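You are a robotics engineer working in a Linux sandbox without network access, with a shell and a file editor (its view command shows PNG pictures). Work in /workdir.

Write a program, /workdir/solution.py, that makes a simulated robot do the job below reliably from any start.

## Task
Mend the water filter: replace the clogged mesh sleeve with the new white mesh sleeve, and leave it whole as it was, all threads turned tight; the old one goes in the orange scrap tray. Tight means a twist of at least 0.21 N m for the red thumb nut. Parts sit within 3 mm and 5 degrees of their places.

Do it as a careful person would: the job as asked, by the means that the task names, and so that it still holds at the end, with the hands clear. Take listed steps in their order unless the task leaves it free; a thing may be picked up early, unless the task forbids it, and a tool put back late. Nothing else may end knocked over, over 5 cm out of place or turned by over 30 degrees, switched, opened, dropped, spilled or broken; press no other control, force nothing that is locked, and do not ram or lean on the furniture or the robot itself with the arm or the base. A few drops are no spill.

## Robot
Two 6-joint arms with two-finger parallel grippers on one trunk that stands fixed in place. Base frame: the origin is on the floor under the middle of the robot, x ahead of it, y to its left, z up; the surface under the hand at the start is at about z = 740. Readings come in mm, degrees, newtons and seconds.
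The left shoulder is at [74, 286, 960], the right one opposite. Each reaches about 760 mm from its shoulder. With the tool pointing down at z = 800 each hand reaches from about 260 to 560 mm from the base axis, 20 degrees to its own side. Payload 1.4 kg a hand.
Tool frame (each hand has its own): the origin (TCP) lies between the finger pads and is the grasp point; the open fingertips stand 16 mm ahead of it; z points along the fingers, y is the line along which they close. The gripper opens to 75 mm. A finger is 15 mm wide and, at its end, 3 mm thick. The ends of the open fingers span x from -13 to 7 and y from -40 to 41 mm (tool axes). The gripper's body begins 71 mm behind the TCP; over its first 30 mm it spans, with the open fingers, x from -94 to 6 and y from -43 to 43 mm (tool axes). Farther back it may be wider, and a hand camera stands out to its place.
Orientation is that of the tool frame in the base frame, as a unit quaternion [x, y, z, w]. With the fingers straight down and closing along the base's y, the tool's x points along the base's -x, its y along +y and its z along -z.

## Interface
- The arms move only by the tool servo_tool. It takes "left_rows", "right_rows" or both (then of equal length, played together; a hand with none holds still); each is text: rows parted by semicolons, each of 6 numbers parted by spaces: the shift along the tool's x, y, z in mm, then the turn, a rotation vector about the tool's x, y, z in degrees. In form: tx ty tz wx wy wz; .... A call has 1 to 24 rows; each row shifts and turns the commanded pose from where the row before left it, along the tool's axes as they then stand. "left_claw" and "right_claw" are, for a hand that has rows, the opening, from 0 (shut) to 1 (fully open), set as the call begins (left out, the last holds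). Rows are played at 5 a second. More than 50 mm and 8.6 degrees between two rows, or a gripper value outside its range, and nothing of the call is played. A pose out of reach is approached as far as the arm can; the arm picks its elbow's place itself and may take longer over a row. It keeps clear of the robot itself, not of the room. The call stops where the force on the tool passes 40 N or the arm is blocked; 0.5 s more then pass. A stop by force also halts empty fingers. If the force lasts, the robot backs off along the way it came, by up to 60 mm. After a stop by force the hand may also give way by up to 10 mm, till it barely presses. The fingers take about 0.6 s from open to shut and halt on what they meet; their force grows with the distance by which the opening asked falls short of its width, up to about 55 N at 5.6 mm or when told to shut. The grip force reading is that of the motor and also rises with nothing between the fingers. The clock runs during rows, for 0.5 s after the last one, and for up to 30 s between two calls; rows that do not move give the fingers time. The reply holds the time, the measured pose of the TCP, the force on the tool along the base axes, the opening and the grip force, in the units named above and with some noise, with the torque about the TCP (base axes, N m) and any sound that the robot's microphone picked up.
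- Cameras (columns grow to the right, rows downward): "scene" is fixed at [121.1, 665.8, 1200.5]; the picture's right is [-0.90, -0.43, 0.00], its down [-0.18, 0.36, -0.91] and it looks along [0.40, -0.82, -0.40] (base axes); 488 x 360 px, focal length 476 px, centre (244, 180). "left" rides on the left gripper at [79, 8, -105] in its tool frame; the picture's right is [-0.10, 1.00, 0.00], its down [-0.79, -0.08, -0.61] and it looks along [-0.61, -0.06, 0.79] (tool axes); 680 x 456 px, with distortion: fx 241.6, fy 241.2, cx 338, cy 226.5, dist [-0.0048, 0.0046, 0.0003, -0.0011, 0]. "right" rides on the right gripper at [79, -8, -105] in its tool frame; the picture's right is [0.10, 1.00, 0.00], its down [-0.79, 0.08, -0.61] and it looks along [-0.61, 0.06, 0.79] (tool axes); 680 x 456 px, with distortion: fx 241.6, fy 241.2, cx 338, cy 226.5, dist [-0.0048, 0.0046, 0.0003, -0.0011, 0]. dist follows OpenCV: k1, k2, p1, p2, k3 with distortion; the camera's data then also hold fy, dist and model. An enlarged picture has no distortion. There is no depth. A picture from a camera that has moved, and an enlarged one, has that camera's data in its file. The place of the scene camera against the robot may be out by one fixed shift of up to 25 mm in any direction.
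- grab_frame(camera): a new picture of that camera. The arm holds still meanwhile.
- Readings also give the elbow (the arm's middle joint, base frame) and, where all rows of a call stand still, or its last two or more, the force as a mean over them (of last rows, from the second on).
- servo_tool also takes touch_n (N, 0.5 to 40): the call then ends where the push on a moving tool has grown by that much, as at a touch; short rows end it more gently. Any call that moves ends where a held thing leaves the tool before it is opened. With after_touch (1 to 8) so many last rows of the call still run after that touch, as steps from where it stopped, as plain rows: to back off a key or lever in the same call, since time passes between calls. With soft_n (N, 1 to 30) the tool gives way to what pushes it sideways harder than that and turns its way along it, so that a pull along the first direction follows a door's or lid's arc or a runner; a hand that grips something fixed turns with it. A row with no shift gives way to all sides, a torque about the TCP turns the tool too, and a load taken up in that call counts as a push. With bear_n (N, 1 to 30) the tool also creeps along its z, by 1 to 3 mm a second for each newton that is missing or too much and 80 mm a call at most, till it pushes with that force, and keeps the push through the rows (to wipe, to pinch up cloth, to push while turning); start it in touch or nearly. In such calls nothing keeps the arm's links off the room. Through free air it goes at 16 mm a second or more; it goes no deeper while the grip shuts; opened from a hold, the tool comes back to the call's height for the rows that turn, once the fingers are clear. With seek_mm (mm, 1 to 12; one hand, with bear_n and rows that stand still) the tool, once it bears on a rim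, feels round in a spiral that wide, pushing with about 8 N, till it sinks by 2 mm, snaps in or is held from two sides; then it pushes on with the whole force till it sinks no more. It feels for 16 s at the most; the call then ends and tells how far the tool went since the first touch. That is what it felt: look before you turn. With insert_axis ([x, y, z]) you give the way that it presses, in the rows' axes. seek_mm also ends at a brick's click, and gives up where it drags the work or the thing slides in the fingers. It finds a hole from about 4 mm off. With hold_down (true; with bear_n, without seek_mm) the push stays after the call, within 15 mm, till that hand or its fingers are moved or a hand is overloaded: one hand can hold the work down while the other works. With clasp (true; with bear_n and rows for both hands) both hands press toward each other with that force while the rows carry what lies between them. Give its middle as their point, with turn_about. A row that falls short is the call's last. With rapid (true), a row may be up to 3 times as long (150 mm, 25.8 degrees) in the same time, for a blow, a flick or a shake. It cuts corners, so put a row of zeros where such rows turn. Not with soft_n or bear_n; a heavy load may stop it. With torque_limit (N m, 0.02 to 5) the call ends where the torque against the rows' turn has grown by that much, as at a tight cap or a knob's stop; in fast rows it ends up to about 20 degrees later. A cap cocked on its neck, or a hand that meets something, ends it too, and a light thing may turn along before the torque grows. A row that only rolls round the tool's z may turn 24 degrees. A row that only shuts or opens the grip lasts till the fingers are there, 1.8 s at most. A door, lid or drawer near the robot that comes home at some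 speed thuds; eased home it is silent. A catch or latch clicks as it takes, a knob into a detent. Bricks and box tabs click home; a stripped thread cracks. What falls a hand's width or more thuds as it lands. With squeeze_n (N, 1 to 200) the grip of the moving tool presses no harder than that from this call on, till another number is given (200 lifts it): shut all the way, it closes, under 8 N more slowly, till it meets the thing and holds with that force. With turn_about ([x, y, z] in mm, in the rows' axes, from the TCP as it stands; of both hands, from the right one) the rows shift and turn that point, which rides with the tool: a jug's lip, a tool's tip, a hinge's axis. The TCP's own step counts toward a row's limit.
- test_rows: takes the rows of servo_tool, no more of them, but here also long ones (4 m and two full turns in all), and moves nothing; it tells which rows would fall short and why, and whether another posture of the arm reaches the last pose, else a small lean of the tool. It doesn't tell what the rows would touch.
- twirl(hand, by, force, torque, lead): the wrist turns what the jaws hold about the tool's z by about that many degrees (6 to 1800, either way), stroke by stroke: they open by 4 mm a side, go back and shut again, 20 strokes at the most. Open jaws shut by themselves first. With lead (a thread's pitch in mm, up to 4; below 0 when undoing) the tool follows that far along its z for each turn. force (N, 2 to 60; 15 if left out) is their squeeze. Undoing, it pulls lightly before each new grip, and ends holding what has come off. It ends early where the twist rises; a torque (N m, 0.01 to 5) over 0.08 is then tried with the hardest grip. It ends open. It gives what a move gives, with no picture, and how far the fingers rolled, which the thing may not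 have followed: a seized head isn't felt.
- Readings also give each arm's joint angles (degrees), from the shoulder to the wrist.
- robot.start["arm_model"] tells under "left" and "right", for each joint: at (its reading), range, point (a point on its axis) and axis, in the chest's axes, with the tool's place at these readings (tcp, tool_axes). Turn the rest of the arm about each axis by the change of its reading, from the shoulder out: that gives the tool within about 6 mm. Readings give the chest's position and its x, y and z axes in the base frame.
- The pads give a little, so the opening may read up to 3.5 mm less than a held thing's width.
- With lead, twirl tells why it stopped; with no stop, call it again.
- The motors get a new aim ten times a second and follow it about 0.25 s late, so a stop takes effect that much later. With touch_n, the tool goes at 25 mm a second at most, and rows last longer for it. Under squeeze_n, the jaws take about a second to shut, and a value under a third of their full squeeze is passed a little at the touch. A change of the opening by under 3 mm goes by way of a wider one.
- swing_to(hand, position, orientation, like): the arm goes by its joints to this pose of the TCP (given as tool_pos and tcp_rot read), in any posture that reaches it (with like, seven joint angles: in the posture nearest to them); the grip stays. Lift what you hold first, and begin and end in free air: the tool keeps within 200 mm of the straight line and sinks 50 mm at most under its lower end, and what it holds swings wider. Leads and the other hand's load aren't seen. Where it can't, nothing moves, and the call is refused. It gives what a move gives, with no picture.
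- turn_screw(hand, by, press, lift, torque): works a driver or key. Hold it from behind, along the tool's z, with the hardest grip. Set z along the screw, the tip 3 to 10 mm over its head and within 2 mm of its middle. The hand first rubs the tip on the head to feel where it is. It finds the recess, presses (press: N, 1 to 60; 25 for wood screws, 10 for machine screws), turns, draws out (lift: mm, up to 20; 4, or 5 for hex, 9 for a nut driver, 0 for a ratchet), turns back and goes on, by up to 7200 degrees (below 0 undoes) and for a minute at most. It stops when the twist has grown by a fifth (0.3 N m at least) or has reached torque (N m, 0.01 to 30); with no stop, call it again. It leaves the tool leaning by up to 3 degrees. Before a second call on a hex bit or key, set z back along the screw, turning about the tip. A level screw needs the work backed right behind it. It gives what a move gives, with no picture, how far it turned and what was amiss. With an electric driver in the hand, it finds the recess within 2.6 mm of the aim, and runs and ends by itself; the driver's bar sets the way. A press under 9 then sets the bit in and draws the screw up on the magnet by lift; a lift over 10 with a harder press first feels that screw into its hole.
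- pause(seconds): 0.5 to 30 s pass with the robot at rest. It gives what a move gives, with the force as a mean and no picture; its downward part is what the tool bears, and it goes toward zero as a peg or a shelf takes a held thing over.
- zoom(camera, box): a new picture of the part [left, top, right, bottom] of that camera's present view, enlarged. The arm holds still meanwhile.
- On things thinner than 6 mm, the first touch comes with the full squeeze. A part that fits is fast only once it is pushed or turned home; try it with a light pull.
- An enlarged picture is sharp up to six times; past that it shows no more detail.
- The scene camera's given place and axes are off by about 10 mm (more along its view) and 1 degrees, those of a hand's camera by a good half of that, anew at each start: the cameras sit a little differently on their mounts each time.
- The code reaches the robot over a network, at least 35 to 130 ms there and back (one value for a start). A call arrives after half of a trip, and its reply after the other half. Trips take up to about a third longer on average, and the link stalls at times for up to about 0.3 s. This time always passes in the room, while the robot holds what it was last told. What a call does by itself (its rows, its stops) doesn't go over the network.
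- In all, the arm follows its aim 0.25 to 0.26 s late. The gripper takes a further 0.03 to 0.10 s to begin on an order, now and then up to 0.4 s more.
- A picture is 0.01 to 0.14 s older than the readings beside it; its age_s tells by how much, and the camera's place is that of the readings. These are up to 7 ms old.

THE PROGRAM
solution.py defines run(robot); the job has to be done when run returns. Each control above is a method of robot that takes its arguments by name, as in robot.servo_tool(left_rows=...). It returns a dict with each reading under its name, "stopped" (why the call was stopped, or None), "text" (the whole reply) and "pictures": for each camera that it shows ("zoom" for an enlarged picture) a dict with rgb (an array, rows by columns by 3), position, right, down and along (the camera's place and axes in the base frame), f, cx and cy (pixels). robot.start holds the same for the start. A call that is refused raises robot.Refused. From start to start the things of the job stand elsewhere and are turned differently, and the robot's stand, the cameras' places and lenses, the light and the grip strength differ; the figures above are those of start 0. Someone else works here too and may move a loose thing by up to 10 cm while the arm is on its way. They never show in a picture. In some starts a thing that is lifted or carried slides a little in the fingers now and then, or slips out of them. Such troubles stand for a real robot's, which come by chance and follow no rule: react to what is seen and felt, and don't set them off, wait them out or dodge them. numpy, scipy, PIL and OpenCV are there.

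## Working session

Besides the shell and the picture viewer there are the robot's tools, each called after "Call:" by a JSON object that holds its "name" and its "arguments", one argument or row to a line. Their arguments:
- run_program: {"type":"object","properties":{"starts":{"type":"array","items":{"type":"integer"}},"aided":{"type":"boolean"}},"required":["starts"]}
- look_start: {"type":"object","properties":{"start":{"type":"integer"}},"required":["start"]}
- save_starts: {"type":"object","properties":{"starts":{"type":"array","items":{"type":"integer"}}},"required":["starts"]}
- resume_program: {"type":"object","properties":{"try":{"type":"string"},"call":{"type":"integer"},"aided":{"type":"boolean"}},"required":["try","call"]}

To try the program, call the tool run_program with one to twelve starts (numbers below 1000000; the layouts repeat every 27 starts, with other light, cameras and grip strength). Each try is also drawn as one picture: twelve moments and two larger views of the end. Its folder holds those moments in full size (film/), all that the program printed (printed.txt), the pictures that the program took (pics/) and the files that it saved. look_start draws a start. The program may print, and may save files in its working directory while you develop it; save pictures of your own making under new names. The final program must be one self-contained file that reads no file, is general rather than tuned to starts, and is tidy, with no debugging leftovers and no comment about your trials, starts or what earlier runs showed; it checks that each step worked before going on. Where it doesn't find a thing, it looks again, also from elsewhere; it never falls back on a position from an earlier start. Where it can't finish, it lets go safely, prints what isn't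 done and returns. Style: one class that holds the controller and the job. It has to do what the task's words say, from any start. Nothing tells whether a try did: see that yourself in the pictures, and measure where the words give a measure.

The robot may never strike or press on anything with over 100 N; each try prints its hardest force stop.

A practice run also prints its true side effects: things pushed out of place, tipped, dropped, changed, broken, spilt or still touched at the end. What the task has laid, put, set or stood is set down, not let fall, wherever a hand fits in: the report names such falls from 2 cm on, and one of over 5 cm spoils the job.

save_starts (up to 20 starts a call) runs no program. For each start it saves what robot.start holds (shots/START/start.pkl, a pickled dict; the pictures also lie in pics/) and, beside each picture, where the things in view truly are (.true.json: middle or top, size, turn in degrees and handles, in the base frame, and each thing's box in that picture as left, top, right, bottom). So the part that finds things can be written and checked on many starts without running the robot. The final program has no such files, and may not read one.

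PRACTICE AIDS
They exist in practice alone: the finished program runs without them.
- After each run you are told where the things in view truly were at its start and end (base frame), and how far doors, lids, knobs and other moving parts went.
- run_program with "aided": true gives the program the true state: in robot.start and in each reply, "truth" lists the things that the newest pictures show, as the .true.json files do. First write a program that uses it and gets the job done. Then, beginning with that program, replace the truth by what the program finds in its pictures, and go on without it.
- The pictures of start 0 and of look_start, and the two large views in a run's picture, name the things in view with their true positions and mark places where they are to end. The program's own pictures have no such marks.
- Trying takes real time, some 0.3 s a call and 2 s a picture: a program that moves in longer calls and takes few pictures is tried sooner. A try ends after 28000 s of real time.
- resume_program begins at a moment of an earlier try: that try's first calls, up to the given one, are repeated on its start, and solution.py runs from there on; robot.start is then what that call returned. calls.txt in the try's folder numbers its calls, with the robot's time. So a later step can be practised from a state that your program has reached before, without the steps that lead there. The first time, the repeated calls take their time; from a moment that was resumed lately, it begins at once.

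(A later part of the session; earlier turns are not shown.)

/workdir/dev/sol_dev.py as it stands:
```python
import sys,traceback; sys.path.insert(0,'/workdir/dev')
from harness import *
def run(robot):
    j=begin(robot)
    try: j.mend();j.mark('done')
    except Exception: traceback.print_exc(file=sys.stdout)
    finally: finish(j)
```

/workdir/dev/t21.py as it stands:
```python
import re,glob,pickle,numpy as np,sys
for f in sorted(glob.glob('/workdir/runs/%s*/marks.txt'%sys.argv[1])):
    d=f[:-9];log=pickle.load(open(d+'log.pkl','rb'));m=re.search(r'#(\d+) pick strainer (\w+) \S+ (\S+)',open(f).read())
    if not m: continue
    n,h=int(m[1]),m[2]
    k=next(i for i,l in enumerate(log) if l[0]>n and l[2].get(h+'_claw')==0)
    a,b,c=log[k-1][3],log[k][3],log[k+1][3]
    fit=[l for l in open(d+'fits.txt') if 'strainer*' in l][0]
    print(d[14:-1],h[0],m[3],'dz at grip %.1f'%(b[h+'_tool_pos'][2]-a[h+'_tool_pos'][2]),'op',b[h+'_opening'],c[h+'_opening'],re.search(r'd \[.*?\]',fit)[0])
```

```bash
cd /workdir; sed -n 1,430p src/e_job.py
```

```text
    def sight_fingers(self, arm):
        """Measures how the camera sits on the hand from the outline of the fingers."""
        tips = np.array([[x, y, z] for x, z in ((6, 16), (6, -30), (-40, -25)) for y in (-1, 1)], float)
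        view = self.look(arm, apply(self.tool(arm), tips * [1, arm.opening / 2 + 8, 1]), 14)
        fits = [fit_edges(view, lambda T: finger_edges(view, T), pose((0, 0, nearer)) @ inv(true_mount(arm, arm.errors)),
                          DOUBT[12:], 15, 0.8) for nearer in (0, -9, 9)]
        fit = max(fits, key=lambda f: f.share)
        if fit.share > 0.7:
            self.learn(arm, fit, None)
        return fit.share > 0.7

    def place_of(self, thing):
        if thing.arm:
            return self.tool(thing.arm) @ thing.grasp
        return thing.T if thing.rest is None else self.filter @ thing.rest

    def bodies(self, without=()):
        """The filter's body and all parts whose places are known, as (solids, pose)."""
        return [(BODY, self.filter)] + [(t.solids, self.place_of(t)) for t in self.things.values()
                                        if t.name not in without and self.place_of(t) is not None]

    def fit_body(self, view, solids, T, sigma, slack, others=()):
        """Fits a body that is near the pose T to a picture; the result's place is its pose in the room."""
        back = inv(view.camera)
        others = [(body, back @ place) for body, place in others]
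        fit = fit_edges(view, lambda guess: solid_edges(view, solids, guess, others), back @ T, sigma, slack)
        fit.place = view.camera @ fit.T
        return fit

    def fit_filter(self, arm, guess, slack):
        """Fits the filter's body, together with the parts that have not been touched yet, to a close picture."""
        parts = self.things.values()
        solids = BODY + [s for t in parts if t.untouched for s in moved(t.solids, t.seat[:3, 3])]
        others = [(t.solids, self.place_of(t) if t.arm else guess @ t.rest) for t in parts
                  if t.arm or t.rest is not None and not t.untouched]
        view = self.look(arm, apply(guess, skin_of(solids)), slack)
        return self.fit_body(view, solids, guess, [slack] * 3 + [slack / 4] * 3, slack, others)

    def sight_filter(self, arm, near=(0, 0, 60)):
        """Measures anew where the filter stands, most exactly near this point of it."""
        for slack in (6, 20):
            fit = self.fit_filter(arm, self.filter, slack)
            if fit.share > SURE:
                self.filter = upright(apply(fit.place, near), yaw_of(fit.place)) @ pose(-np.array(near))
                return
        raise InterruptedError("filter")

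    def spot_filter(self, arm, view):
        """Searches a wide picture for the filter as it now looks from above; gives the fit, or None."""
        marks = {m.y: m for m in BODY_MARKS}
        for thing in (self.things[name] for name in ("cover", "left nut", "right nut")):
            for m in thing.marks if thing.rest is not None else ():
                y = m.y + thing.seat[1, 3]
                marks[y] = mark(m.colour, m.height + thing.seat[2, 3], m.on, m.offs, y)
        for guess in likely_places(view, list(marks.values()), 17, count=3):
            if self.filter is not None and abs(wrap(yaw_of(guess) - yaw_of(self.filter))) > 90:
                guess = guess @ pose(turn=(0, 0, 180))
            fit = self.fit_filter(arm, guess, 22)
            if fit.share > SURE and lean_of(fit.place) < 12:
                return fit
        return None

    def fit_thing(self, arm, thing, guesses, shift, lean):
        """Fits a part to a close picture; it may be off one of the guesses, likeliest the first, by this shift and lean."""
        view = self.look(arm, np.vstack([apply(T, skin_of(thing.solids)) for T in guesses]), shift + 8)
        sigma = [shift, shift, max(shift, 4), lean, lean, 0.01 if thing.round else shift]
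        fits = []
        for guess, farther in product(guesses, (0, 1.5, -1.5)):
            ray = guess[:3, 3] - view.camera[:3, 3]
            start = pose(farther * shift * ray / np.linalg.norm(ray)) @ guess
            fits.append(self.fit_body(view, thing.solids, start, sigma, shift + 4, self.bodies([thing.name])))
        fit = max(fits, key=lambda fit: fit.score + 0.03 * (fit is fits[0]))
        pixels = project(view, apply(fit.T, skin_of(thing.solids)))
        if ((pixels > 0) & (pixels < view.size)).all(1).mean() < 0.7:
            fit.share = fit.score = 0.0
        return fit

    def locate(self, arm, thing, guess, slack=6):
        """Measures a part that stands on the table near the guess; tells whether it is there."""
        fit = self.fit_thing(arm, thing, [guess], slack, 0.7)
        if 0.3 < fit.share < 0.85:
            again = self.fit_thing(arm, thing, [upright((*fit.place[:2, 3], TABLE), yaw_of(fit.place))], 4, 0.7)
            fit = max(fit, again, key=lambda fit: fit.score)
        found = fit.share > SURE and abs(fit.place[2, 3] - TABLE) < 14
        if found:
            thing.T = upright(apply(fit.place, (0, 0, thing.grip)) - [0, 0, thing.grip], yaw_of(fit.place))
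        return found

    def sight(self, arm, thing):
        """Measures anew where a part stands."""
        if thing.rest is not None:
            self.sight_filter(arm, apply(thing.rest, (0, 0, thing.grip)))
        elif not any(self.locate(arm, thing, thing.T, slack) for slack in (6, 14)):
            raise InterruptedError(thing.name)

    def spot(self, arm, thing, view):
        """Searches a wide picture for the tray, or for a part standing on the table."""
        if thing.name == "tray":
            place = tray_place(view)
            thing.T = thing.T if place is None else place
            return place is not None
        return self.confirm(arm, thing, likely_places(view, thing.marks))

    def confirm(self, arm, thing, guesses):
        """Looks closely for a part at each of these places that is not taken by another."""
        others = self.bodies([thing.name, "tray"])
        return any(distance_to(others, guess[None, :3, 3] + [0, 0, 5]) > 5 and self.locate(arm, thing, guess, 10)
                   for guess in guesses)

    def review(self, arm):
        """Looks over the table below the hand; tells whether a part has been moved there meanwhile."""
        view, changed = self.survey(arm), False
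        for thing in self.things.values():
            if thing.T is not None and thing.name != "tray":
                guesses = [(np.linalg.norm((T - thing.T)[:2, 3]), T) for T in likely_places(view, thing.marks)]
                if all(way > 20 for way, _ in guesses):
                    changed |= self.confirm(arm, thing, [T for way, T in guesses if way < 120])
        return changed

    def outlooks(self, near):
        """Takes a camera to place after place, the nearest to this point first; gives the arm and its wide picture."""
        first = np.clip(near - [40, 0], OUTLOOKS[0], OUTLOOKS[-1])
        for x, y in [first] + sorted(OUTLOOKS, key=lambda place: np.linalg.norm(first - place)):
            for arm in sorted(self.arms.values(), key=lambda arm: arm.parked):
                q = self.vantage(arm, (x, y, TABLE + 215), 0)
                if q is not None and HANDS[arm.hand] * y > -120:
                    self.travel(arm, self.tool(arm, q))
                    yield arm, self.survey(arm)
                    break

    def spot_seated(self, arm, thing):
        """Tells whether the camera shows a part on or over its seat."""
        try:
            self.sight_filter(arm)
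        except InterruptedError:
            return False
        heights = np.arange(0, thing.gates[0] + 4, 8)
        fit = self.fit_thing(arm, thing, [raised(self.seat_of(thing), z) for z in heights], 4, 3)
        if fit.share > SURE:
            thing.rest = inv(self.filter) @ fit.place
        return fit.share > SURE

    def search(self, thing):
        """Looks for the tray, or for a part on the filter or on the table."""
        for arm, view in self.outlooks(thing.last_seen):
            if thing.handled and self.spot_seated(arm, thing) or self.spot(arm, thing, view):
                return
        raise RuntimeError("the %s was not found" % thing.name)

    def search_filter(self):
        for arm, view in self.outlooks(self.filter[:2, 3]):
            fit = self.spot_filter(arm, view)
            if fit:
                self.filter = upright(fit.place[:3, 3], yaw_of(fit.place))
                return
        raise RuntimeError("the filter was not found")

    def survey(self, arm):
        """A wide picture, in which what the hand holds counts as hiding the view."""
        view, thing = self.look(arm), self.held(arm)
        if thing:
            pixels = project(view, apply(inv(view.camera) @ self.place_of(thing), skin_of(thing.solids)))
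            hull = cv2.convexHull(np.round(pixels).astype(np.int32))
            cv2.polylines(cv2.fillPoly(view.hidden, [hull], 255), [hull], True, 255, 9)
        return view

    def measure_grasp(self, thing):
        """Measures how a part sits in the fingers, in which it may have slid or swung."""
        arm = thing.arm
        fit = self.fit_thing(arm, thing, [self.place_of(thing)], 3, 2)
        if fit.share < 0.65:
            swung = [self.tool(arm) @ pose(turn=(0, angle, 0)) @ thing.grasp for angle in (0, 20, -20, 40, -40, 60, -60)]
            fit = max(fit, self.fit_thing(arm, thing, swung, 8, 8), key=lambda other: other.score + 0.1 * (other is fit))
        if fit.share > 0.5:
            thing.grasp = true_mount(arm, arm.errors) @ fit.T

    # ------------------------------------------------------------ planning

    def clearance(self, arm, q, opening, without=(), load=None, lifts=(0,)):
        """How far the hand and its load stay from the things and from the robot's body, lifted by each of these ways."""
        points = hand_points(opening) if load is None else np.vstack([hand_points(opening), load])
        in_room, on_robot = (np.vstack([apply(raised(T, z), points) for z in lifts])
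                             for T in (self.tool(arm, q), forward(arm, q)))
        return min(distance_to(self.bodies(without), in_room), distance_to([(SLAB, np.eye(4))], on_robot) - 7)

    def grasp_pose(self, thing, T, yaw, tilt):
        return hand_pose(T[:3, 3] + [0, 0, thing.grip], yaw, tilt) @ pose((0, 0, -thing.depth))

    def merit(self, arm, thing, T, yaw, tilt):
        """How well the arm can hold a part at this place and lift it from there; below 0 if it can't."""
        tool = self.grasp_pose(thing, T, yaw, tilt)
        low = self.solve(arm, tool)
        if self.room(arm, low) < 2 or apply(tool, (110, 0, -95))[2] < TABLE + 30:
            return -1.0
        if any(np.abs(low - q).max() < 10 for q in arm.barred):
            return -1.0
        rise = max(TABLE + 50 + thing.seat[2, 3] + thing.gates[0] - T[2, 3], 60)
        high = self.room(arm, self.solve(arm, raised(tool, rise), low))
        cramped = high < 2 and T[2, 3] < TABLE + 10
        if cramped:
            high = self.room(arm, self.solve(arm, raised(tool, 80), low))
        room = min(self.room(arm, low), high)
        beside = [thing.name] + [t.name for t in self.things.values() if t.rest is not None and t.name != "cover"]
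        clear = self.clearance(arm, low, thing.width + 16, beside, lifts=(0, 25, 50))
        if room < 2 or clear < 3:
            return -1.0
        return (min(room, 15) / 15 + min(clear, 20) / 20 - abs(low[5]) / 400) * (0.45 if cramped else 1)

    def best_yaw(self, arm, thing, T, tilt, yaws=None):
        towards = T[:2, 3] - arm.points[0, :2]
        if yaws is None:
            yaws = np.arctan2(towards[1], towards[0]) / DEG + np.arange(-105, 106, 15)
        return max((self.merit(arm, thing, T, yaw, tilt), yaw) for yaw in yaws)

    def plan(self, thing, places, arms=None, tilts=TILTS):
        """The arm, its lean and its yaws that serve best to hold a part at each of these places in turn."""
        plans = []
        for tilt in tilts:
            for arm in arms or self.arms.values():
                for turn in [None] if thing.round else [t + back for t in range(-30, 31, 15) for back in (0, 180)]:
                    found = [self.best_yaw(arm, thing, T, tilt, None if thing.round else [yaw_of(T) + turn]) for T in places]
                    merits, yaws = zip(*found)
                    if min(merits) > 0:
                        cost = abs(tilt - 15) / 60 + (0 if thing.round else abs(wrap(turn, 180)) / 150)
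                        plans.append(Bag(merit=min(merits) + 0.1 * sum(merits) - cost, arm=arm, tilt=tilt, yaws=yaws))
            if any(plan.merit > 1.7 for plan in plans):
                break
        return max(plans, key=lambda plan: plan.merit, default=None)

    def free_places(self, thing, near=None):
        """Bare places on the table for a part, before the filter or beside it; the nearest to this point first."""
        near = self.place_of(thing)[:2, 3] - [110, 0] if near is None else near
        bare = self.bare[:int(self.filter[0, 3] + 140 - AREA[0, 0])]
        depth = cv2.distanceTransform(np.pad(bare, 1).astype(np.uint8), cv2.DIST_L2, 5)[1:-1, 1:-1]
        patches = cv2.connectedComponents((depth > 5).astype(np.uint8))[1]
        depth *= patches == np.bincount(patches[patches > 0], minlength=1).argmax()
        skin, bodies, places = skin_of(thing.solids)[:, :2], self.bodies([thing.name]), []
        bodies += [(t.solids, t.reserved) for t in self.things.values()
                   if t is not thing and t.untouched and t.reserved is not None]
        for spot in np.argwhere(depth[::15, ::15] > thing.width / 2 + 10) * 15 + AREA[0]:
            for yaw in [0] if thing.round else range(-60, 91, 30):
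                T = upright((*spot, TABLE), yaw_of(self.filter) + yaw)
                foot = apply(T, np.column_stack([skin, np.full(len(skin), 3)]))
                cells = np.clip(foot[:, :2] - AREA[0], 0, np.array(depth.shape) - 1).astype(int)
                gap = depth[tuple(cells.T)].min() + 15
                if gap > 25 and (gap := min(gap, distance_to(bodies, foot))) > 25:
                    behind = max(spot[0] - self.filter[0, 3], 0)
                    places.append((np.linalg.norm(spot - near) + abs(yaw) + 2 * behind - 4 * min(gap, 55), T))
        return [T for _, T in sorted(places, key=lambda place: place[0])[:400]]

    def reachable(self, arm, thing, hand, places, least):
        """Those places at which the arm, holding a part with the tool at the pose hand, has this merit; with the yaw."""
        for T in places:
            yaws = None if thing.round else yaw_of(T @ hand) + np.array([180, 0])
            merit, yaw = self.best_yaw(arm, thing, T, tilt_of(hand), yaws)
            if merit > least:
                yield T, yaw

    def reserve_place(self, thing):
        """Keeps a place free for a bulky part, so that the parts before it don't take up the room."""
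        seat, places = self.place_of(thing), self.free_places(thing)
        for least, tilt, arm in product((1.6, 0.6), TILTS, self.arms.values()):
            plan = self.plan(thing, [seat], [arm], [tilt])
            if plan and plan.merit > least - 0.5:
                hand = inv(seat) @ self.grasp_pose(thing, seat, plan.yaws[0], tilt)
                for T, yaw in self.reachable(arm, thing, hand, places, least):
                    thing.reserved = upright(T[:3, 3], yaw - plan.yaws[0] + yaw_of(seat))
                    return

    # ------------------------------------------------------------ carrying

    def held(self, arm):
        return next((t for t in self.things.values() if t.arm is arm), None)

    def holds(self, arm, thing):
        return -4.5 < arm.opening - thing.width < 2.5

    def route(self, arm, goal, opening):
        """The joint angles between which to swing towards the goal, above all that stands on the table."""
        thing = self.held(arm)
        load = apply(thing.grasp, skin_of(thing.solids)) if thing else np.array([[0.0, 0, 17]])
        wanted = 40 if thing else 20
        start, ends, routes = self.tool(arm, arm.want), [arm.want, self.solve(arm, goal)], []
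        for height in np.arange(min(start[2, 3], goal[2, 3]), TABLE + 300, 10) if ends[1] is not None else ():
            higher = [self.solve(arm, raised(T, max(height - T[2, 3], 0)), q) for T, q in zip((start, goal), ends)]
            ends = [q if self.room(arm, q) > -2 else lower for q, lower in zip(higher, ends)]
            way = np.linspace(*ends, 30)
            lowest = min(apply(self.tool(arm, q), load)[:, 2].min() for q in way) - TABLE
            gap = min(self.clearance(arm, q, opening, [thing and thing.name], load) for q in way)
            if gap > 4 and lowest > 28:
                routes.append(((min(gap, lowest - 20, wanted), min(lowest, 85)), ends))
            if gap > wanted and lowest > 85:
                break
        if not routes:
            raise RuntimeError("there is no clear way for the %s arm" % arm.hand)
        return max(routes, key=lambda route: np.round(route[0]).tolist())[1]

    def pass_over(self, arm, goal, **options):
        """Goes up and over to above the goal."""
        self.make_room(arm)
        start, end = self.route(arm, goal, max(arm.opening, options.get("opening", 0)))
        if self.tool(arm, start)[2, 3] > self.tool(arm, arm.want)[2, 3] + 1:
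            self.glide(arm, self.tool(arm, start), 25, rest=0)
        self.swing(arm, end, **options)
        self.anchor(arm)

    def travel(self, arm, goal, **options):
        self.pass_over(arm, goal, **options)
        if self.tool(arm, arm.want)[2, 3] > goal[2, 3] + 1:
            self.glide(arm, goal, 25)

    def descend(self, arm, goal, pace):
        """Goes down to the goal; if the arm is held up on the way, it comes back and shuns that posture from then on."""
        above, q = self.tool(arm, arm.want), self.reach(arm, goal, arm.want)
        if not self.glide(arm, goal, pace):
            arm.barred.append(q)
            self.glide(arm, above, pace)
            raise RuntimeError("the %s hand is held up on its way down" % arm.hand)

    def make_room(self, arm):
        """Parks the other arm out of this one's way."""
        arm.parked = False
        for other in self.arms.values():
            if other is not arm and not other.parked:
                self.park(other)

    def rise(self, arm, ways):
        """Lifts the hand by the first of these ways that is within its reach."""
        tool = self.tool(arm, arm.want)
        for way in ways:
            if way > 0 and self.room(arm, self.solve(arm, raised(tool, way), arm.want)) > -4:
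                self.lift(arm, way, 20)
                return

    def park(self, arm):
        self.rise(arm, TABLE + np.array([200, 170, 140]) - self.tool(arm, arm.want)[2, 3])
        self.swing(arm, self.reach(arm, hand_pose((270, HANDS[arm.hand] * 400, TABLE + 250), 0, 15)), rest=0)
        arm.parked = True

    def take(self, arm, thing):
        thing.grasp = inv(self.tool(arm)) @ self.place_of(thing)
        thing.arm, thing.rest, thing.T, thing.untouched, thing.handled = arm, None, None, False, True

    def pick(self, thing, plan):
        """Takes a part and lifts it clear."""
        arm, clear = plan.arm, thing.top - thing.grip - thing.depth + 22

        def hold(height):
            return raised(self.grasp_pose(thing, self.place_of(thing), plan.yaws[0], plan.tilt), height)

        self.travel(arm, hold(clear + 25), opening=min(thing.width + 24, FULL_OPENING))
        self.sight(arm, thing)
        for _ in range(3):
            aimed = hold(clear)
            self.aim(arm, aimed, tolerance=1.5)
            self.sight(arm, thing)
            if np.linalg.norm((hold(clear) - aimed)[:2, 3]) < 2:
                break
        self.descend(arm, hold(0), 8)
        # Joints that still lean into their friction would sink as the fingers meet the part.
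        self.send(arm, [arm.want + SAG] * 4, 0)
        seated = thing.rest is not None
        self.take(arm, thing)
        if not self.holds(arm, thing):
            raise InterruptedError(thing.name)
        grasp = thing.grasp
        self.lift(arm, 15 + thing.gates[0] * seated, 6)
        self.measure_grasp(thing)
        if not seated and thing.grasp[2, 3] > grasp[2, 3] + 5:
            self.touch_down(thing, self.place_of(thing)[2, 3] - TABLE)
            raise RuntimeError("the %s slides in the fingers" % thing.name)
        if seated and thing.name == "strainer" and self.drags_sleeve(thing):
            self.settle(thing)
            raise RuntimeError("the sleeve comes up with the strainer")

    def drags_sleeve(self, thing):
        """Tells whether the sleeve has come up with a part that was lifted out of it."""
        sleeve = self.things["new sleeve" if self.things["old sleeve"].rest is None else "old sleeve"]
        place, height = self.place_of(sleeve), self.height_of(thing)
        fit = self.fit_thing(thing.arm, sleeve, [place, raised(place, height)], 3, 2)
        return fit.share > SURE and fit.place[2, 3] > place[2, 3] + height / 2

    def lower(self, arm, way, beyond=7.0):
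        """Lowers the hand by this way and somewhat beyond; tells how far above the way's end it was stopped."""
        end = self.tool(arm)[2, 3] - way
        self.lift(arm, -way - beyond, 4)
        return self.tool(arm)[2, 3] - end

    def ease_off(self, arm, height):
        """Takes the push off what the hand was lowered onto, and ends this far above where it was stopped."""
        self.lift(arm, self.tool(arm)[2, 3] - self.tool(arm, arm.want)[2, 3] + height)

    def let_go(self, thing):
        arm = thing.arm
        self.ease_off(arm, -2)
        place = self.place_of(thing)
        thing.T, thing.arm = upright(place[:3, 3], yaw_of(place)), None
        self.grip(arm, min(thing.width + 16, FULL_OPENING))
        self.lift(arm, 45)

    def touch_down(self, thing, way):
        """Lowers a held part by this way, and on in short steps until it stands on something; lets go of it there."""
        while self.lower(thing.arm, way) < -4 and self.place_of(thing)[2, 3] > TABLE - 12:
            way = 0
        self.let_go(thing)

    def settle(self, thing):
        """Lowers a held part onto its seat and lets go of it there."""
        self.lower(thing.arm, self.height_of(thing))
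        self.let_go(thing)
        thing.rest, thing.T = inv(self.filter) @ thing.T, None

    def turned_to(self, thing, position, yaw):
        """The upright pose of a held part at this place, with the hand facing along yaw."""
        return upright(position, yaw - 180 - yaw_of(inv(thing.grasp)))

    def carry(self, thing, T):
        """Takes a held part to above this place."""
        self.pass_over(thing.arm, T @ inv(thing.grasp))
        self.measure_grasp(thing)

    def set_down(self, thing, T):
        """Stands a held part at this place, above which it is, and checks that it stands."""
        arm = thing.arm
        self.descend(arm, raised(T, 8) @ inv(thing.grasp), 12)
        self.touch_down(thing, self.place_of(thing)[2, 3] - T[2, 3])
        self.sight(arm, thing)

    def put_aside(self, thing, near=None, suits=lambda T: True):
        """Stands a held part at a free place that suits what is to follow."""
```

```bash
cd /workdir; sed -n 431,830p src/e_job.py
```

```text
        for last in (False, False, True):
            places = self.free_places(thing, near)
            found = next((self.turned_to(thing, T[:3, 3], yaw) for least in (1.3, 0.5)
                          for T, yaw in self.reachable(thing.arm, thing, inv(thing.grasp), places, least) if suits(T)), None)
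            if found is None:
                raise RuntimeError("there is no free place for the " + thing.name)
            self.carry(thing, raised(found, 78))
            if last or not self.review(thing.arm):
                return self.set_down(thing, found)

    def fetch(self, thing, target=None, arms=None, tilts=TILTS):
        """Takes a part into a hand that can also reach the target, if need be by way of another place; gives the plan."""
        def direct(T):
            return self.plan(thing, [T] if target is None else [T, target], arms, tilts)

        for _ in range(3):
            if thing.arm:
                self.put_aside(thing, np.array([310, 0]), direct)
            plan = direct(self.place_of(thing))
            first = plan or self.plan(thing, [self.place_of(thing)])
            if first is None:
                break
            self.pick(thing, first)
            if plan:
                return plan
        raise RuntimeError("the %s is out of the hands' reach" % thing.name)

    # ------------------------------------------------------------ fitting parts

    def seat_of(self, thing):
        """Where a part belongs; the strainer has to go some way towards where its sleeve stands."""
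        below = self.things["new sleeve"]
        if thing.name == "strainer" and below.rest is not None:
            return self.filter @ pose(np.append(0.6 * apply(below.rest, (0, 0, below.top))[:2], thing.seat[2, 3]))
        return self.filter @ thing.seat

    def line_up(self, thing, height, yaw, shift):
        """Brings a held part to this height over its seat, until the camera shows the two in line."""
        arm = thing.arm
        points = [(0, 0, 0)] if thing.round else [(0, y, 0) for y in STUDS]
        for turn in range(4):
            self.measure_grasp(thing)
            if lean_of(self.place_of(thing)) > 12:
                self.lift(arm, max(thing.gates[0] + 22 - self.height_of(thing), 5), 6)
                raise RuntimeError("the %s has swung in the fingers" % thing.name)
            self.sight_filter(arm, apply(thing.seat, (0, 0, height)))
            seat = self.seat_of(thing)
            if thing.round:
                seat = self.turned_to(thing, seat[:3, 3], yaw)
            elif abs(wrap(yaw_of(seat) - yaw_of(self.place_of(thing)))) > 90:
                seat = seat @ pose(turn=(0, 0, 180))
            goal = pose((*shift, height)) @ seat
            miss = apply(goal, points) - apply(self.place_of(thing), points)
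            if turn and np.linalg.norm(miss[:, :2], axis=1).max() < 1.0 + 0.2 * turn and abs(miss[0, 2]) < 3:
                break
            self.aim(arm, goal @ inv(thing.grasp), apply(thing.grasp, points), 0.9)

    def height_of(self, thing):
        return self.place_of(thing)[2, 3] - self.seat_of(thing)[2, 3]

    def wiggle(self, arm):
        """Circles a little while the hand bears down, for a part to find its way in."""
        middle, shares = self.tool(arm, arm.want), np.linspace(0, 1, 23)[1:]
        circles = 3 * np.sin(np.pi * shares) ** 2 * np.exp(5j * np.pi * shares)
        self.follow(arm, [self.reach(arm, pose((c.real, c.imag, 0)) @ middle, arm.want) for c in circles])

    def insert(self, thing, yaw):
        """Carries a part over its seat and lowers it through what it has to pass; tells whether that worked."""
        arm, seat = thing.arm, self.turned_to(thing, self.seat_of(thing)[:3, 3], yaw)
        self.pass_over(arm, raised(seat, thing.gates[0] + 22) @ inv(thing.grasp))
        for gate in thing.gates:
            for shift in FEELERS:
                self.line_up(thing, gate + 5, yaw, shift)
                self.lower(arm, self.height_of(thing) - gate, 10)
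                if self.height_of(thing) > gate - 4.5:
                    self.wiggle(arm)
                if self.height_of(thing) < gate - 4.5:
                    break
                self.ease_off(arm, 10)
            else:
                self.lift(arm, thing.gates[0] + 22 - self.height_of(thing), 6)
                return False
        return True

    def sits(self, arm, thing):
        """Measures how a part sits on the filter; tells whether that is its right place."""
        self.sight_filter(arm, thing.seat[:3, 3] + [0, 0, thing.top])
        fit = self.fit_thing(arm, thing, [self.place_of(thing)], 3, 2)
        if fit.share < 0.5:
            raise InterruptedError(thing.name)
        thing.rest = inv(self.filter) @ fit.place
        off = apply(thing.rest, (0, 0, thing.top)) - apply(thing.seat, (0, 0, thing.top))
        centred = np.linalg.norm(off[:2]) < thing.play
        # Each further try keeps less of a margin to what is allowed.
        thing.play = min(thing.play + 0.25, 2.9)
        return centred and abs(off[2]) < 2.5 and lean_of(thing.rest) < 4

    def fit_in(self, thing):
        """Puts a part onto its seat; tells whether the camera then shows it there."""
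        plan = self.fetch(thing, self.seat_of(thing))
        if not self.insert(thing, plan.yaws[1]):
            return False
        self.settle(thing)
        return self.sits(plan.arm, thing)

    # ------------------------------------------------------------ the nuts

    def stroke_range(self, arm, nut, tilt):
        """The widest run of yaws over which the arm can turn a nut on its stud."""
        stud, best, run = self.seat_of(nut), [0], []
        towards = stud[:2, 3] - arm.points[0, :2]
        for yaw in np.arctan2(towards[1], towards[0]) / DEG + np.arange(-120, 121, 5):
            tool = self.grasp_pose(nut, stud, yaw, tilt)
            run = run + [yaw] if all(self.room(arm, self.solve(arm, raised(tool, z))) > 3 for z in (0, 25)) else []
            best = max(best, run, key=len)
        return best[0], best[-1]

    def nut_plan(self, nut):
        """The arm and lean that turn this nut best, the yaws between which they can, and the yaw to come from."""
        stud, plans = self.seat_of(nut), []
        for arm in self.arms.values():
            for tilt in NUT_TILTS:
                low, high = self.stroke_range(arm, nut, tilt)
                merit = min(high - low, 200) - 3 * tilt - np.linalg.norm(stud[:2, 3] - arm.points[0, :2]) / 10
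                if high - low >= 70:
                    plans.append(Bag(merit=merit, nut=nut, arm=arm, tilt=tilt, low=low, high=high))
        if not plans:
            raise RuntimeError("the %s is out of the hands' reach" % nut.name)
        plan = max(plans, key=lambda plan: plan.merit)
        plan.front = max(np.linspace(plan.low + 50, plan.high - 10, 12), key=lambda yaw: -abs(yaw) / 30 + min(
            self.room(plan.arm, self.solve(plan.arm, self.nut_pose(plan, 70, yaw))), 8))
        return plan

    def nut_pose(self, plan, height, yaw):
        """The tool's pose around a nut that is this far above its seat."""
        return self.grasp_pose(plan.nut, raised(self.seat_of(plan.nut), height), yaw, plan.tilt)

    def stroke(self, plan, height, yaws, climb, opening, pace=20, **options):
        """Sets the fingers and turns the hand about the nut's axis between two yaws, rising by climb; gives the yaw reached."""
        count = int(abs(yaws[1] - yaws[0]) / pace) + 2
        even = np.arange(1, count + 1) / count
        path = [plan.arm.want]
        for share in (even + np.sin(even * np.pi / 2) ** 2) / 2:
            tool = self.nut_pose(plan, height + share * climb, yaws[0] + share * (yaws[1] - yaws[0]))
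            path.append(self.reach(plan.arm, tool, path[-1]))
        if self.follow(plan.arm, path, rest=0, opening=opening, rapid=True, **options):
            return yaws[1]
        return np.mean(yaws) + wrap(yaw_of(self.tool(plan.arm)) + 180 - np.mean(yaws))

    def come_to_nut(self, plan):
        """Sets the open fingers around a nut on its stud."""
        arm, height = plan.arm, self.height_of(plan.nut)
        self.travel(arm, self.nut_pose(plan, height + 55, plan.front), opening=plan.nut.width + 8)
        self.sight(arm, plan.nut)
        self.aim(arm, self.nut_pose(plan, height + 18, plan.front), tolerance=1.5)
        self.sight(arm, plan.nut)
        self.glide(arm, self.nut_pose(plan, height, plan.front), 6)

    def unscrew(self, nut):
        """Turns a nut stroke by stroke until a light pull lifts it off its stud."""
        plan = self.nut_plan(nut)
        arm, yaw, height = plan.arm, plan.front, self.height_of(nut)
        self.come_to_nut(plan)
        nut.untouched = False
        for count in range(60):
            # A nut that has left its thread can jam on the stud.
            care = dict(torque_limit=0.4) if height > THREAD - 2 else {}
            now = self.stroke(plan, height, (yaw, plan.high), PITCH * (plan.high - yaw) / 360, 0, **care)
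            height += PITCH * (now - yaw) / 360
            if not self.holds(arm, nut) or height > THREAD + 5:
                break
            if height > THREAD - 2:
                before = self.tool(arm)[2, 3]
                self.lift(arm, 13, rest=0)
                if not self.holds(arm, nut):
                    break
                if self.tool(arm)[2, 3] > before + 3.5:
                    nut.rest = raised(nut.seat, height + self.tool(arm)[2, 3] - before)
                    self.take(arm, nut)
                    self.lift(arm, 14, 8)
                    self.glide(arm, self.nut_pose(plan, 45, plan.front))
                    self.measure_grasp(nut)
                    return
                self.glide(arm, self.nut_pose(plan, height, now), rest=0)
            yaw = self.stroke(plan, height, (now, plan.low), 0, nut.width + 8)
            if count % 3 == 2 or arm.adrift:
                self.anchor(arm)
        raise InterruptedError(nut.name)

    def tighten(self, plan, height):
        """Turns a nut on in small steps, feeling the twist; tells by how much, and whether it became tight."""
        arm, twists = plan.arm, []
        self.grip(arm, 0)
        for turned in range(4, int(min(plan.front - plan.low, 60)) + 1, 4):
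            self.follow(arm, [self.reach(arm, self.nut_pose(plan, height, plan.front - turned), arm.want)], rest=0)
            twists.append(arm.moment[2])
            if len(twists) > 1 and min(twists[-2:]) > TIGHT or len(twists) > 5 and max(twists) < 0.2:
                break
        return turned, np.mean(twists[-3:]) > 0.8 * TIGHT and self.holds(arm, plan.nut)

    def screw_on(self, nut):
        """Sets a nut on its stud, runs it down and tightens it; tells whether it then sits there."""
        plan = self.nut_plan(nut)
        arm, yaw, loose, tight = plan.arm, plan.front, nut.width + 8, False
        if nut.rest is None:
            self.fetch(nut, None, [arm], [plan.tilt])
            if not self.insert(nut, yaw):
                return False
            self.lower(arm, self.height_of(nut) - THREAD, 4)
            nut.arm, nut.rest = None, raised(nut.seat, THREAD)
        else:
            self.come_to_nut(plan)
        left = self.height_of(nut)
        for count in range(60):
            climb = PITCH * (plan.low - yaw) / 360
            now = self.stroke(plan, max(left, 0) - 1.5 * (count < 2), (yaw, plan.low), climb, 0,
                              20 if left + climb > 0.5 else 8, torque_limit=0.2)
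            if not self.holds(arm, nut) or left < -4:
                break
            left -= PITCH * (yaw - now) / 360
            if now != plan.low or arm.moment[2] > 0.25:
                self.stroke(plan, max(left, 0), (now, plan.front), 0, loose)
                self.anchor(arm)
                turned, tight = self.tighten(plan, max(left, 0))
                now, left = plan.front - turned, left - PITCH * turned / 360
                if tight:
                    break
            self.stroke(plan, max(left, 0), (now, plan.high), 0, loose)
            if count % 3 == 2 or arm.adrift:
                self.anchor(arm)
            yaw = plan.high
        self.stroke(plan, max(left, 0), (now, plan.front), 0, loose + 4)
        self.lift(arm, 40)
        nut.rest = raised(nut.seat, max(left, 0))
        if self.sits(arm, nut):
            return tight
        if tight:
            self.unscrew(nut)
        return False

    # ------------------------------------------------------------ the job

    def get_bearings(self, arm):
        """Calibrates the arm on its fingers and on the filter, and looks over the table."""
        side = HANDS[arm.hand]
        self.make_room(arm)
        for x, y, yaw in ((250, 170, 0), (270, 120, -50), (260, 220, 40)):
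            self.swing(arm, self.vantage(arm, (x, side * y, TABLE + 210), side * yaw), opening=30)
            seen = self.sight_fingers(arm)
            self.grip(arm, FULL_OPENING)
            if self.sight_fingers(arm) and seen:
                break
        if not arm.sightings:
            raise RuntimeError("the %s camera does not show its fingers" % arm.hand)
        for x, y, yaw in ((390, 40, -20), (330, -20, -50), (420, 90, 20), (400, -20, -70), (320, 100, 0)):
            q = self.vantage(arm, (x, side * y, TABLE + 210), side * yaw)
            fit = q is not None and self.swing(arm, q) and self.spot_filter(arm, self.look(arm))
            if fit:
                break
        else:
            raise RuntimeError("the filter was not found")
        if self.filter is None:
            self.filter = upright(np.append(fit.place[:2, 3], TABLE), yaw_of(fit.place))
        self.learn(arm, fit, self.filter)
        for x, y, z, yaw in ((0, 50, 175, 50), (10, 50, 160, -80), (-40, 70, 150, -20)):
            q = self.vantage(arm, apply(self.filter, (x, side * y, z)), side * yaw, 12)
            if q is not None:
                self.swing(arm, q, opening=FULL_OPENING)
                fit = self.fit_filter(arm, self.filter, 15)
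                if fit.share > SURE:
                    self.learn(arm, fit, self.filter)
        for x, y, yaw in ((380, 60, 0), (270, 130, 0)):
            self.swing(arm, self.vantage(arm, (x, side * y, TABLE + 235), side * yaw))
            view = self.look(arm)
            self.bare |= bare_table(view)
            for name in ("new sleeve", "tray"):
                if self.things[name].T is None:
                    self.spot(arm, self.things[name], view)

    def take_off(self, thing):
        """Takes a part off the filter and stands it on the table."""
        if thing.rest is not None and "nut" in thing.name:
            self.unscrew(thing)
        elif thing.rest is not None:
            self.fetch(thing, thing.reserved)
        if thing.arm:
            self.put_aside(thing)
        return True

    def in_tray(self, thing):
        tray = self.things["tray"]
        middle = thing.T is not None and apply(inv(tray.T) @ thing.T, (0, 0, thing.top / 2))
        return thing.T is not None and (np.abs(middle[:2]) < TRAY["solids"][0].high[:2] - 15).all()

    def scrap(self, thing):
        """Stands a part in the tray; tells whether it is there."""
        tray = self.things["tray"]
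        if self.in_tray(thing):
            return True
        arm = self.fetch(thing, tray.T).arm
        for _ in range(4):
            floor = raised(tray.T, 4)
            merit, yaw = self.best_yaw(arm, thing, floor, tilt_of(inv(thing.grasp)))
            if merit < 0:
                break
            T = self.turned_to(thing, floor[:3, 3], yaw)
            self.carry(thing, raised(T, 55))
            if not self.spot(arm, tray, self.survey(arm)):
                tray.last_seen = T[:2, 3]
                self.search(tray)
            elif np.linalg.norm((tray.T - T)[:2, 3]) < 15:
                self.set_down(thing, T)
                break
        return self.in_tray(thing)

    def back_off(self):
        """Opens an empty hand that is still down at its work, and takes it up."""
        for arm in self.arms.values():
            if not arm.parked and not self.held(arm) and self.tool(arm)[2, 3] < TABLE + 150:
                self.grip(arm, min(arm.opening + 16, FULL_OPENING))
                self.rise(arm, (40, 30, 20, 10))
            if arm.adrift:
                self.anchor(arm)

    def forget(self, thing):
        """Gives up what was known of a part's place."""
        place = self.place_of(thing)
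        thing.last_seen = thing.last_seen if place is None else place[:2, 3]
        thing.arm = thing.rest = thing.T = None
        thing.untouched = False

    def persist(self, action, thing):
        """Tries a step until it has worked, finding again whatever goes missing on the way."""
        trouble, missing = "the %s would not go where it belongs" % thing.name, None
        for attempt in range(7):
            try:
                if attempt:
                    self.back_off()
                if missing == "filter":
                    self.search_filter()
                missing = None
                if self.place_of(thing) is None:
                    self.search(thing)
                if action(thing):
                    return
            except InterruptedError as error:
                missing = str(error)
                print("The %s is not where it should be; looking for it." % missing)
                if missing == thing.name:
                    self.forget(thing)
            except (RuntimeError, self.robot.Refused) as error:
                trouble = str(error)
        raise RuntimeError(trouble)

    def withdraw(self):
        """Stands down what a hand still holds, and takes both hands away."""
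        for arm in self.arms.values():
            for way_out in (self.put_aside, lambda thing: self.touch_down(thing, 0), self.forget):
                with suppress(RuntimeError, InterruptedError):
                    if self.held(arm):
                        way_out(self.held(arm))
        self.back_off()
        for arm in self.arms.values():
            if not arm.parked:
                self.park(arm)

    def mend(self):
        steps = [("take off", self.take_off, name) for name in ("right nut", "left nut", "cover", "strainer")]
        steps += [("scrap", self.scrap, "old sleeve")]
        steps += [("put in", self.fit_in, name) for name in ("new sleeve", "strainer", "cover")]
        steps += [("tighten", self.screw_on, name) for name in ("left nut", "right nut")]
        undone = ["%s the %s" % (verb, name) for verb, _, name in steps]
        try:
            for arm in self.arms.values():
                self.get_bearings(arm)
            for name in ("new sleeve", "tray"):
                if self.things[name].T is None:
                    self.search(self.things[name])
            self.reserve_place(self.things["cover"])
            for verb, action, name in steps:
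                try:
                    self.persist(action, self.things[name])
                    undone.remove("%s the %s" % (verb, name))
                except RuntimeError:
                    # Once the old sleeve is out, the filter can be put together wherever that has got to.
                    if verb != "scrap" or self.things[name].rest is not None:
                        raise
                    self.withdraw()
        except Exception as error:
            print("Stopped: %s." % error)
        print("Not done: %s." % ", ".join(undone) if undone else "The filter is mended.")
        with suppress(RuntimeError, self.robot.Refused):
            self.withdraw()


def run(robot):
    Job(robot).mend()
```

```bash
cd /workdir; cp dev/sol_dev.py solution.py
```

```text
(no output)
```

Call:
{"name": "run_program", "arguments": {
  "starts": [183,184,185,186,187,188,189,190,191,192,193,194]
}}

```text
start 183: the program ran to its end; ended at 967 s after 446 calls; force stops 0; side effects: none; picture: runs/028_start183/film.png
truly, at the start (base frame, mm): 
truly, at the end (base frame, mm): 
#234 SLID new sleeve [ 2.26 -0.05  8.28] 0.3
The filter is mended.

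start 184: the program ran to its end; ended at 1053 s after 537 calls; force stops 0; side effects: none; picture: runs/028_start184/film.png
truly, at the start (base frame, mm): 
truly, at the end (base frame, mm): 
The new sleeve is not where it should be; looking for it.
#374 wiggle left nut 15.5 10.7
#440 wiggle right nut 14.7 6.7
The filter is mended.

start 185: the program ran to its end; ended at 961 s after 456 calls; force stops 0; side effects: none; picture: runs/028_start185/film.png
truly, at the start (base frame, mm): 
truly, at the end (base frame, mm): 
The filter is mended.

start 186: the program ran to its end; ended at 924 s after 442 calls; force stops 0; side effects: none; picture: runs/028_start186/film.png
truly, at the start (base frame, mm): 
truly, at the end (base frame, mm): 
#229 SLID new sleeve [ 2.45 -0.16 -5.09] 2.0
#233 SLID new sleeve [-2.4   0.15  5.03] 1.9
The filter is mended.

start 187: the program ran to its end; ended at 1011 s after 539 calls; force stops 0; side effects: none; picture: runs/028_start187/film.png
truly, at the start (base frame, mm): 
truly, at the end (base frame, mm): 
#332 wiggle left nut 16.0 9.5
#393 wiggle right nut 15.2 7.2
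The filter is mended.

start 188: the program ran to its end; ended at 949 s after 464 calls; force stops 0; side effects: none; picture: runs/028_start188/film.png
truly, at the start (base frame, mm): 
truly, at the end (base frame, mm): 
The filter is mended.

start 189: the program ran to its end; ended at 1045 s after 550 calls; force stops 0; side effects: none; picture: runs/028_start189/film.png
truly, at the start (base frame, mm): 
truly, at the end (base frame, mm): 
#506 wiggle right nut 14.6 7.4
The filter is mended.

start 190: the program ran to its end; ended at 960 s after 476 calls; force stops 0; side effects: none; picture: runs/028_start190/film.png
truly, at the start (base frame, mm): 
truly, at the end (base frame, mm): 
#231 SLID new sleeve [ 1.78  0.33 -4.08] 1.9
The filter is mended.

start 191: the program ran to its end; ended at 1351 s after 677 calls; force stops 0; side effects: none; picture: runs/028_start191/film.png
truly, at the start (base frame, mm): 
truly, at the end (base frame, mm): 
#244 SLID new sleeve [ 2.41 -0.2  -4.12] 2.0
#250 SLID new sleeve [-2.4   0.28  4.1 ] 2.0
#466 left nut sits False [ 0.54  0.31 -2.68] lean 0.7 yaw 0.0
#514 SLID left nut [-1.4   1.61 -4.04] 0.7
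The filter is mended.

start 192: the program ran to its end; ended at 920 s after 452 calls; force stops 0; side effects: none; picture: runs/028_start192/film.png
truly, at the start (base frame, mm): 
truly, at the end (base frame, mm): 
The filter is mended.

start 193: the program ran to its end; ended at 940 s after 459 calls; force stops 0; side effects: none; picture: runs/028_start193/film.png
truly, at the start (base frame, mm): 
truly, at the end (base frame, mm): 
The filter is mended.

start 194: the program ran to its end; ended at 1031 s after 477 calls; force stops 0; side effects: none; picture: runs/028_start194/film.png
truly, at the start (base frame, mm): 
truly, at the end (base frame, mm): 
The cover is not where it should be; looking for it.
The filter is mended.
```

```bash
cd /workdir; cp dev/good_023.py solution.py; export OMP_NUM_THREADS=1; python3 dev/t21.py '028'; cat dev/endm.py; python3 dev/endm.py 028; ls runs/028_start191 | grep -v '^fit_\|^view_' ; cat runs/028_start191/marks.txt
```

```text
028_start183 r 15 dz at grip -0.1 op 44.1 44.1 d [-0.6 -0.2  0.6]
028_start184 l 15 dz at grip 0.1 op 43.8 43.8 d [-0.3  0.3  0.2]
028_start185 r 15 dz at grip 0.4 op 43.7 43.7 d [-0.3  0.3 -0.1]
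028_start186 r 15 dz at grip 0.5 op 42.8 42.8 d [-0.1 -0.7  0. ]
028_start187 l 15 dz at grip 0.2 op 43.2 43.2 d [-0.  -0.5  0.5]
028_start188 l 15 dz at grip 1.2 op 43.3 43.3 d [0.1 1.3 0.7]
028_start189 r 15 dz at grip -0.6 op 43.6 43.6 d [0.4 0.  0.6]
028_start190 l 15 dz at grip 0.3 op 43.6 43.6 d [0.7 1.5 0.4]
028_start191 r 15 dz at grip 0.4 op 43.2 43.2 d [0.3 0.5 0. ]
028_start192 l 15 dz at grip 0.3 op 43.3 43.3 d [-0.3 -0.5  0.2]
028_start193 l 15 dz at grip -0.4 op 43.3 43.3 d [-1.  -0.   0.6]
028_start194 r 15 dz at grip 0.4 op 43.8 43.8 d [ 0.5 -0.  -0.5]
import sys,glob,cv2,numpy as np
run=sys.argv[1];fs=sorted(glob.glob('/workdir/runs/%s_*/film.png'%run))
for part in range(0,len(fs),6):
    ims=[]
    for f in fs[part:part+6]:
        im=cv2.imread(f)[600:].copy();cv2.putText(im,f.split('/')[-2],(5,25),0,.8,(0,255,255),2);ims.append(im)
    while len(ims)%2: ims.append(np.zeros_like(ims[0]))
    M=np.vstack([np.hstack(ims[i:i+2]) for i in range(0,len(ims),2)])
    s=min(1,2000/M.shape[1]);cv2.imwrite('/workdir/dev/end%d.png'%(part//6),cv2.resize(M,None,fx=s,fy=s,interpolation=cv2.INTER_AREA));print(M.shape)
(1200, 2560, 3)
(1200, 2560, 3)
calls.txt
film
film.png
fits.txt
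log.pkl
mark_cal.pkl
mark_done.pkl
mark_s0.pkl
mark_s1.pkl
mark_s2.pkl
mark_s3.pkl
mark_s4.pkl
mark_s5.pkl
mark_s6.pkl
mark_s7.pkl
mark_s8.pkl
mark_s9.pkl
marks.txt
pics
printed.txt
solution.py
MARK cal 41 t 66.7
MARK s0 41 t 66.7
#41 right nut right 15 -95 125 -1
MARK s1 95 t 201.5
#95 left nut right 15 -44 111 23
MARK s2 161 t 345.6
#161 pick cover right 2.31 15 [2. 2.] [ 493. -114.  795.]
MARK s3 182 t 384.2
#182 pick strainer right 2.20 15 [23.] [ 493. -115.  798.]
MARK s4 205 t 420.0
#205 pick old sleeve left 1.44 35 [-44. -26.] [ 493. -114.  756.]
MARK s5 228 t 469.0
#228 pick new sleeve right 1.79 15 [ 1. 23.] [ 517. -295.  738.]
#270 new sleeve sits True [-0.53  0.82 -0.41] lean 0.3 yaw 20.1
MARK s6 270 t 538.0
#270 pick strainer right 2.25 15 [67. 23.] [ 298. -272.  740.]
#314 strainer sits True [-0.8   0.21  1.04] lean 1.6 yaw 0.5
MARK s7 314 t 605.6
#314 pick cover right 2.31 15 [2. 2.] [ 344. -119.  740.]
#351 cover sits True [ 0.12 -0.    0.2 ] lean 0.4 yaw -0.3
MARK s8 351 t 661.8
#351 left nut right 15 -44 111 32
#351 pick left nut right 2.20 15 [54.] [300.  29. 741.]
#409 twists at 0.87 [0.05 0.06 0.05] False
#420 twists at 0.72 [0.09 0.04 0.04] False
#432 twists at 0.60 [0.06 0.08 0.04] False
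#443 twists at 0.50 [0.03 0.05 0.03] False
#454 twists at 0.08 [0.4  0.5  0.53] True
#466 left nut right 15 -44 111 32
#514 left nut right 15 -44 111 23
#525 pick left nut right 2.20 15 [50.] [312.  -0. 740.]
#582 twists at 0.87 [0.06 0.04 0.05] False
#596 twists at 0.04 [0.35 0.52 0.57] True
#606 left nut sits True [0.25 0.06 0.02] lean 1.1 yaw -0.0
MARK s9 606 t 1176.1
#606 right nut right 15 -95 125 -1
#606 pick right nut right 2.19 15 [5.] [ 389. -271.  739.]
#662 twists at 0.05 [0.39 0.57 0.69] True
#673 right nut sits True [ 0.02 -0.18  0.03] lean 0.7 yaw -0.0
MARK done 677 t 1350.6
```

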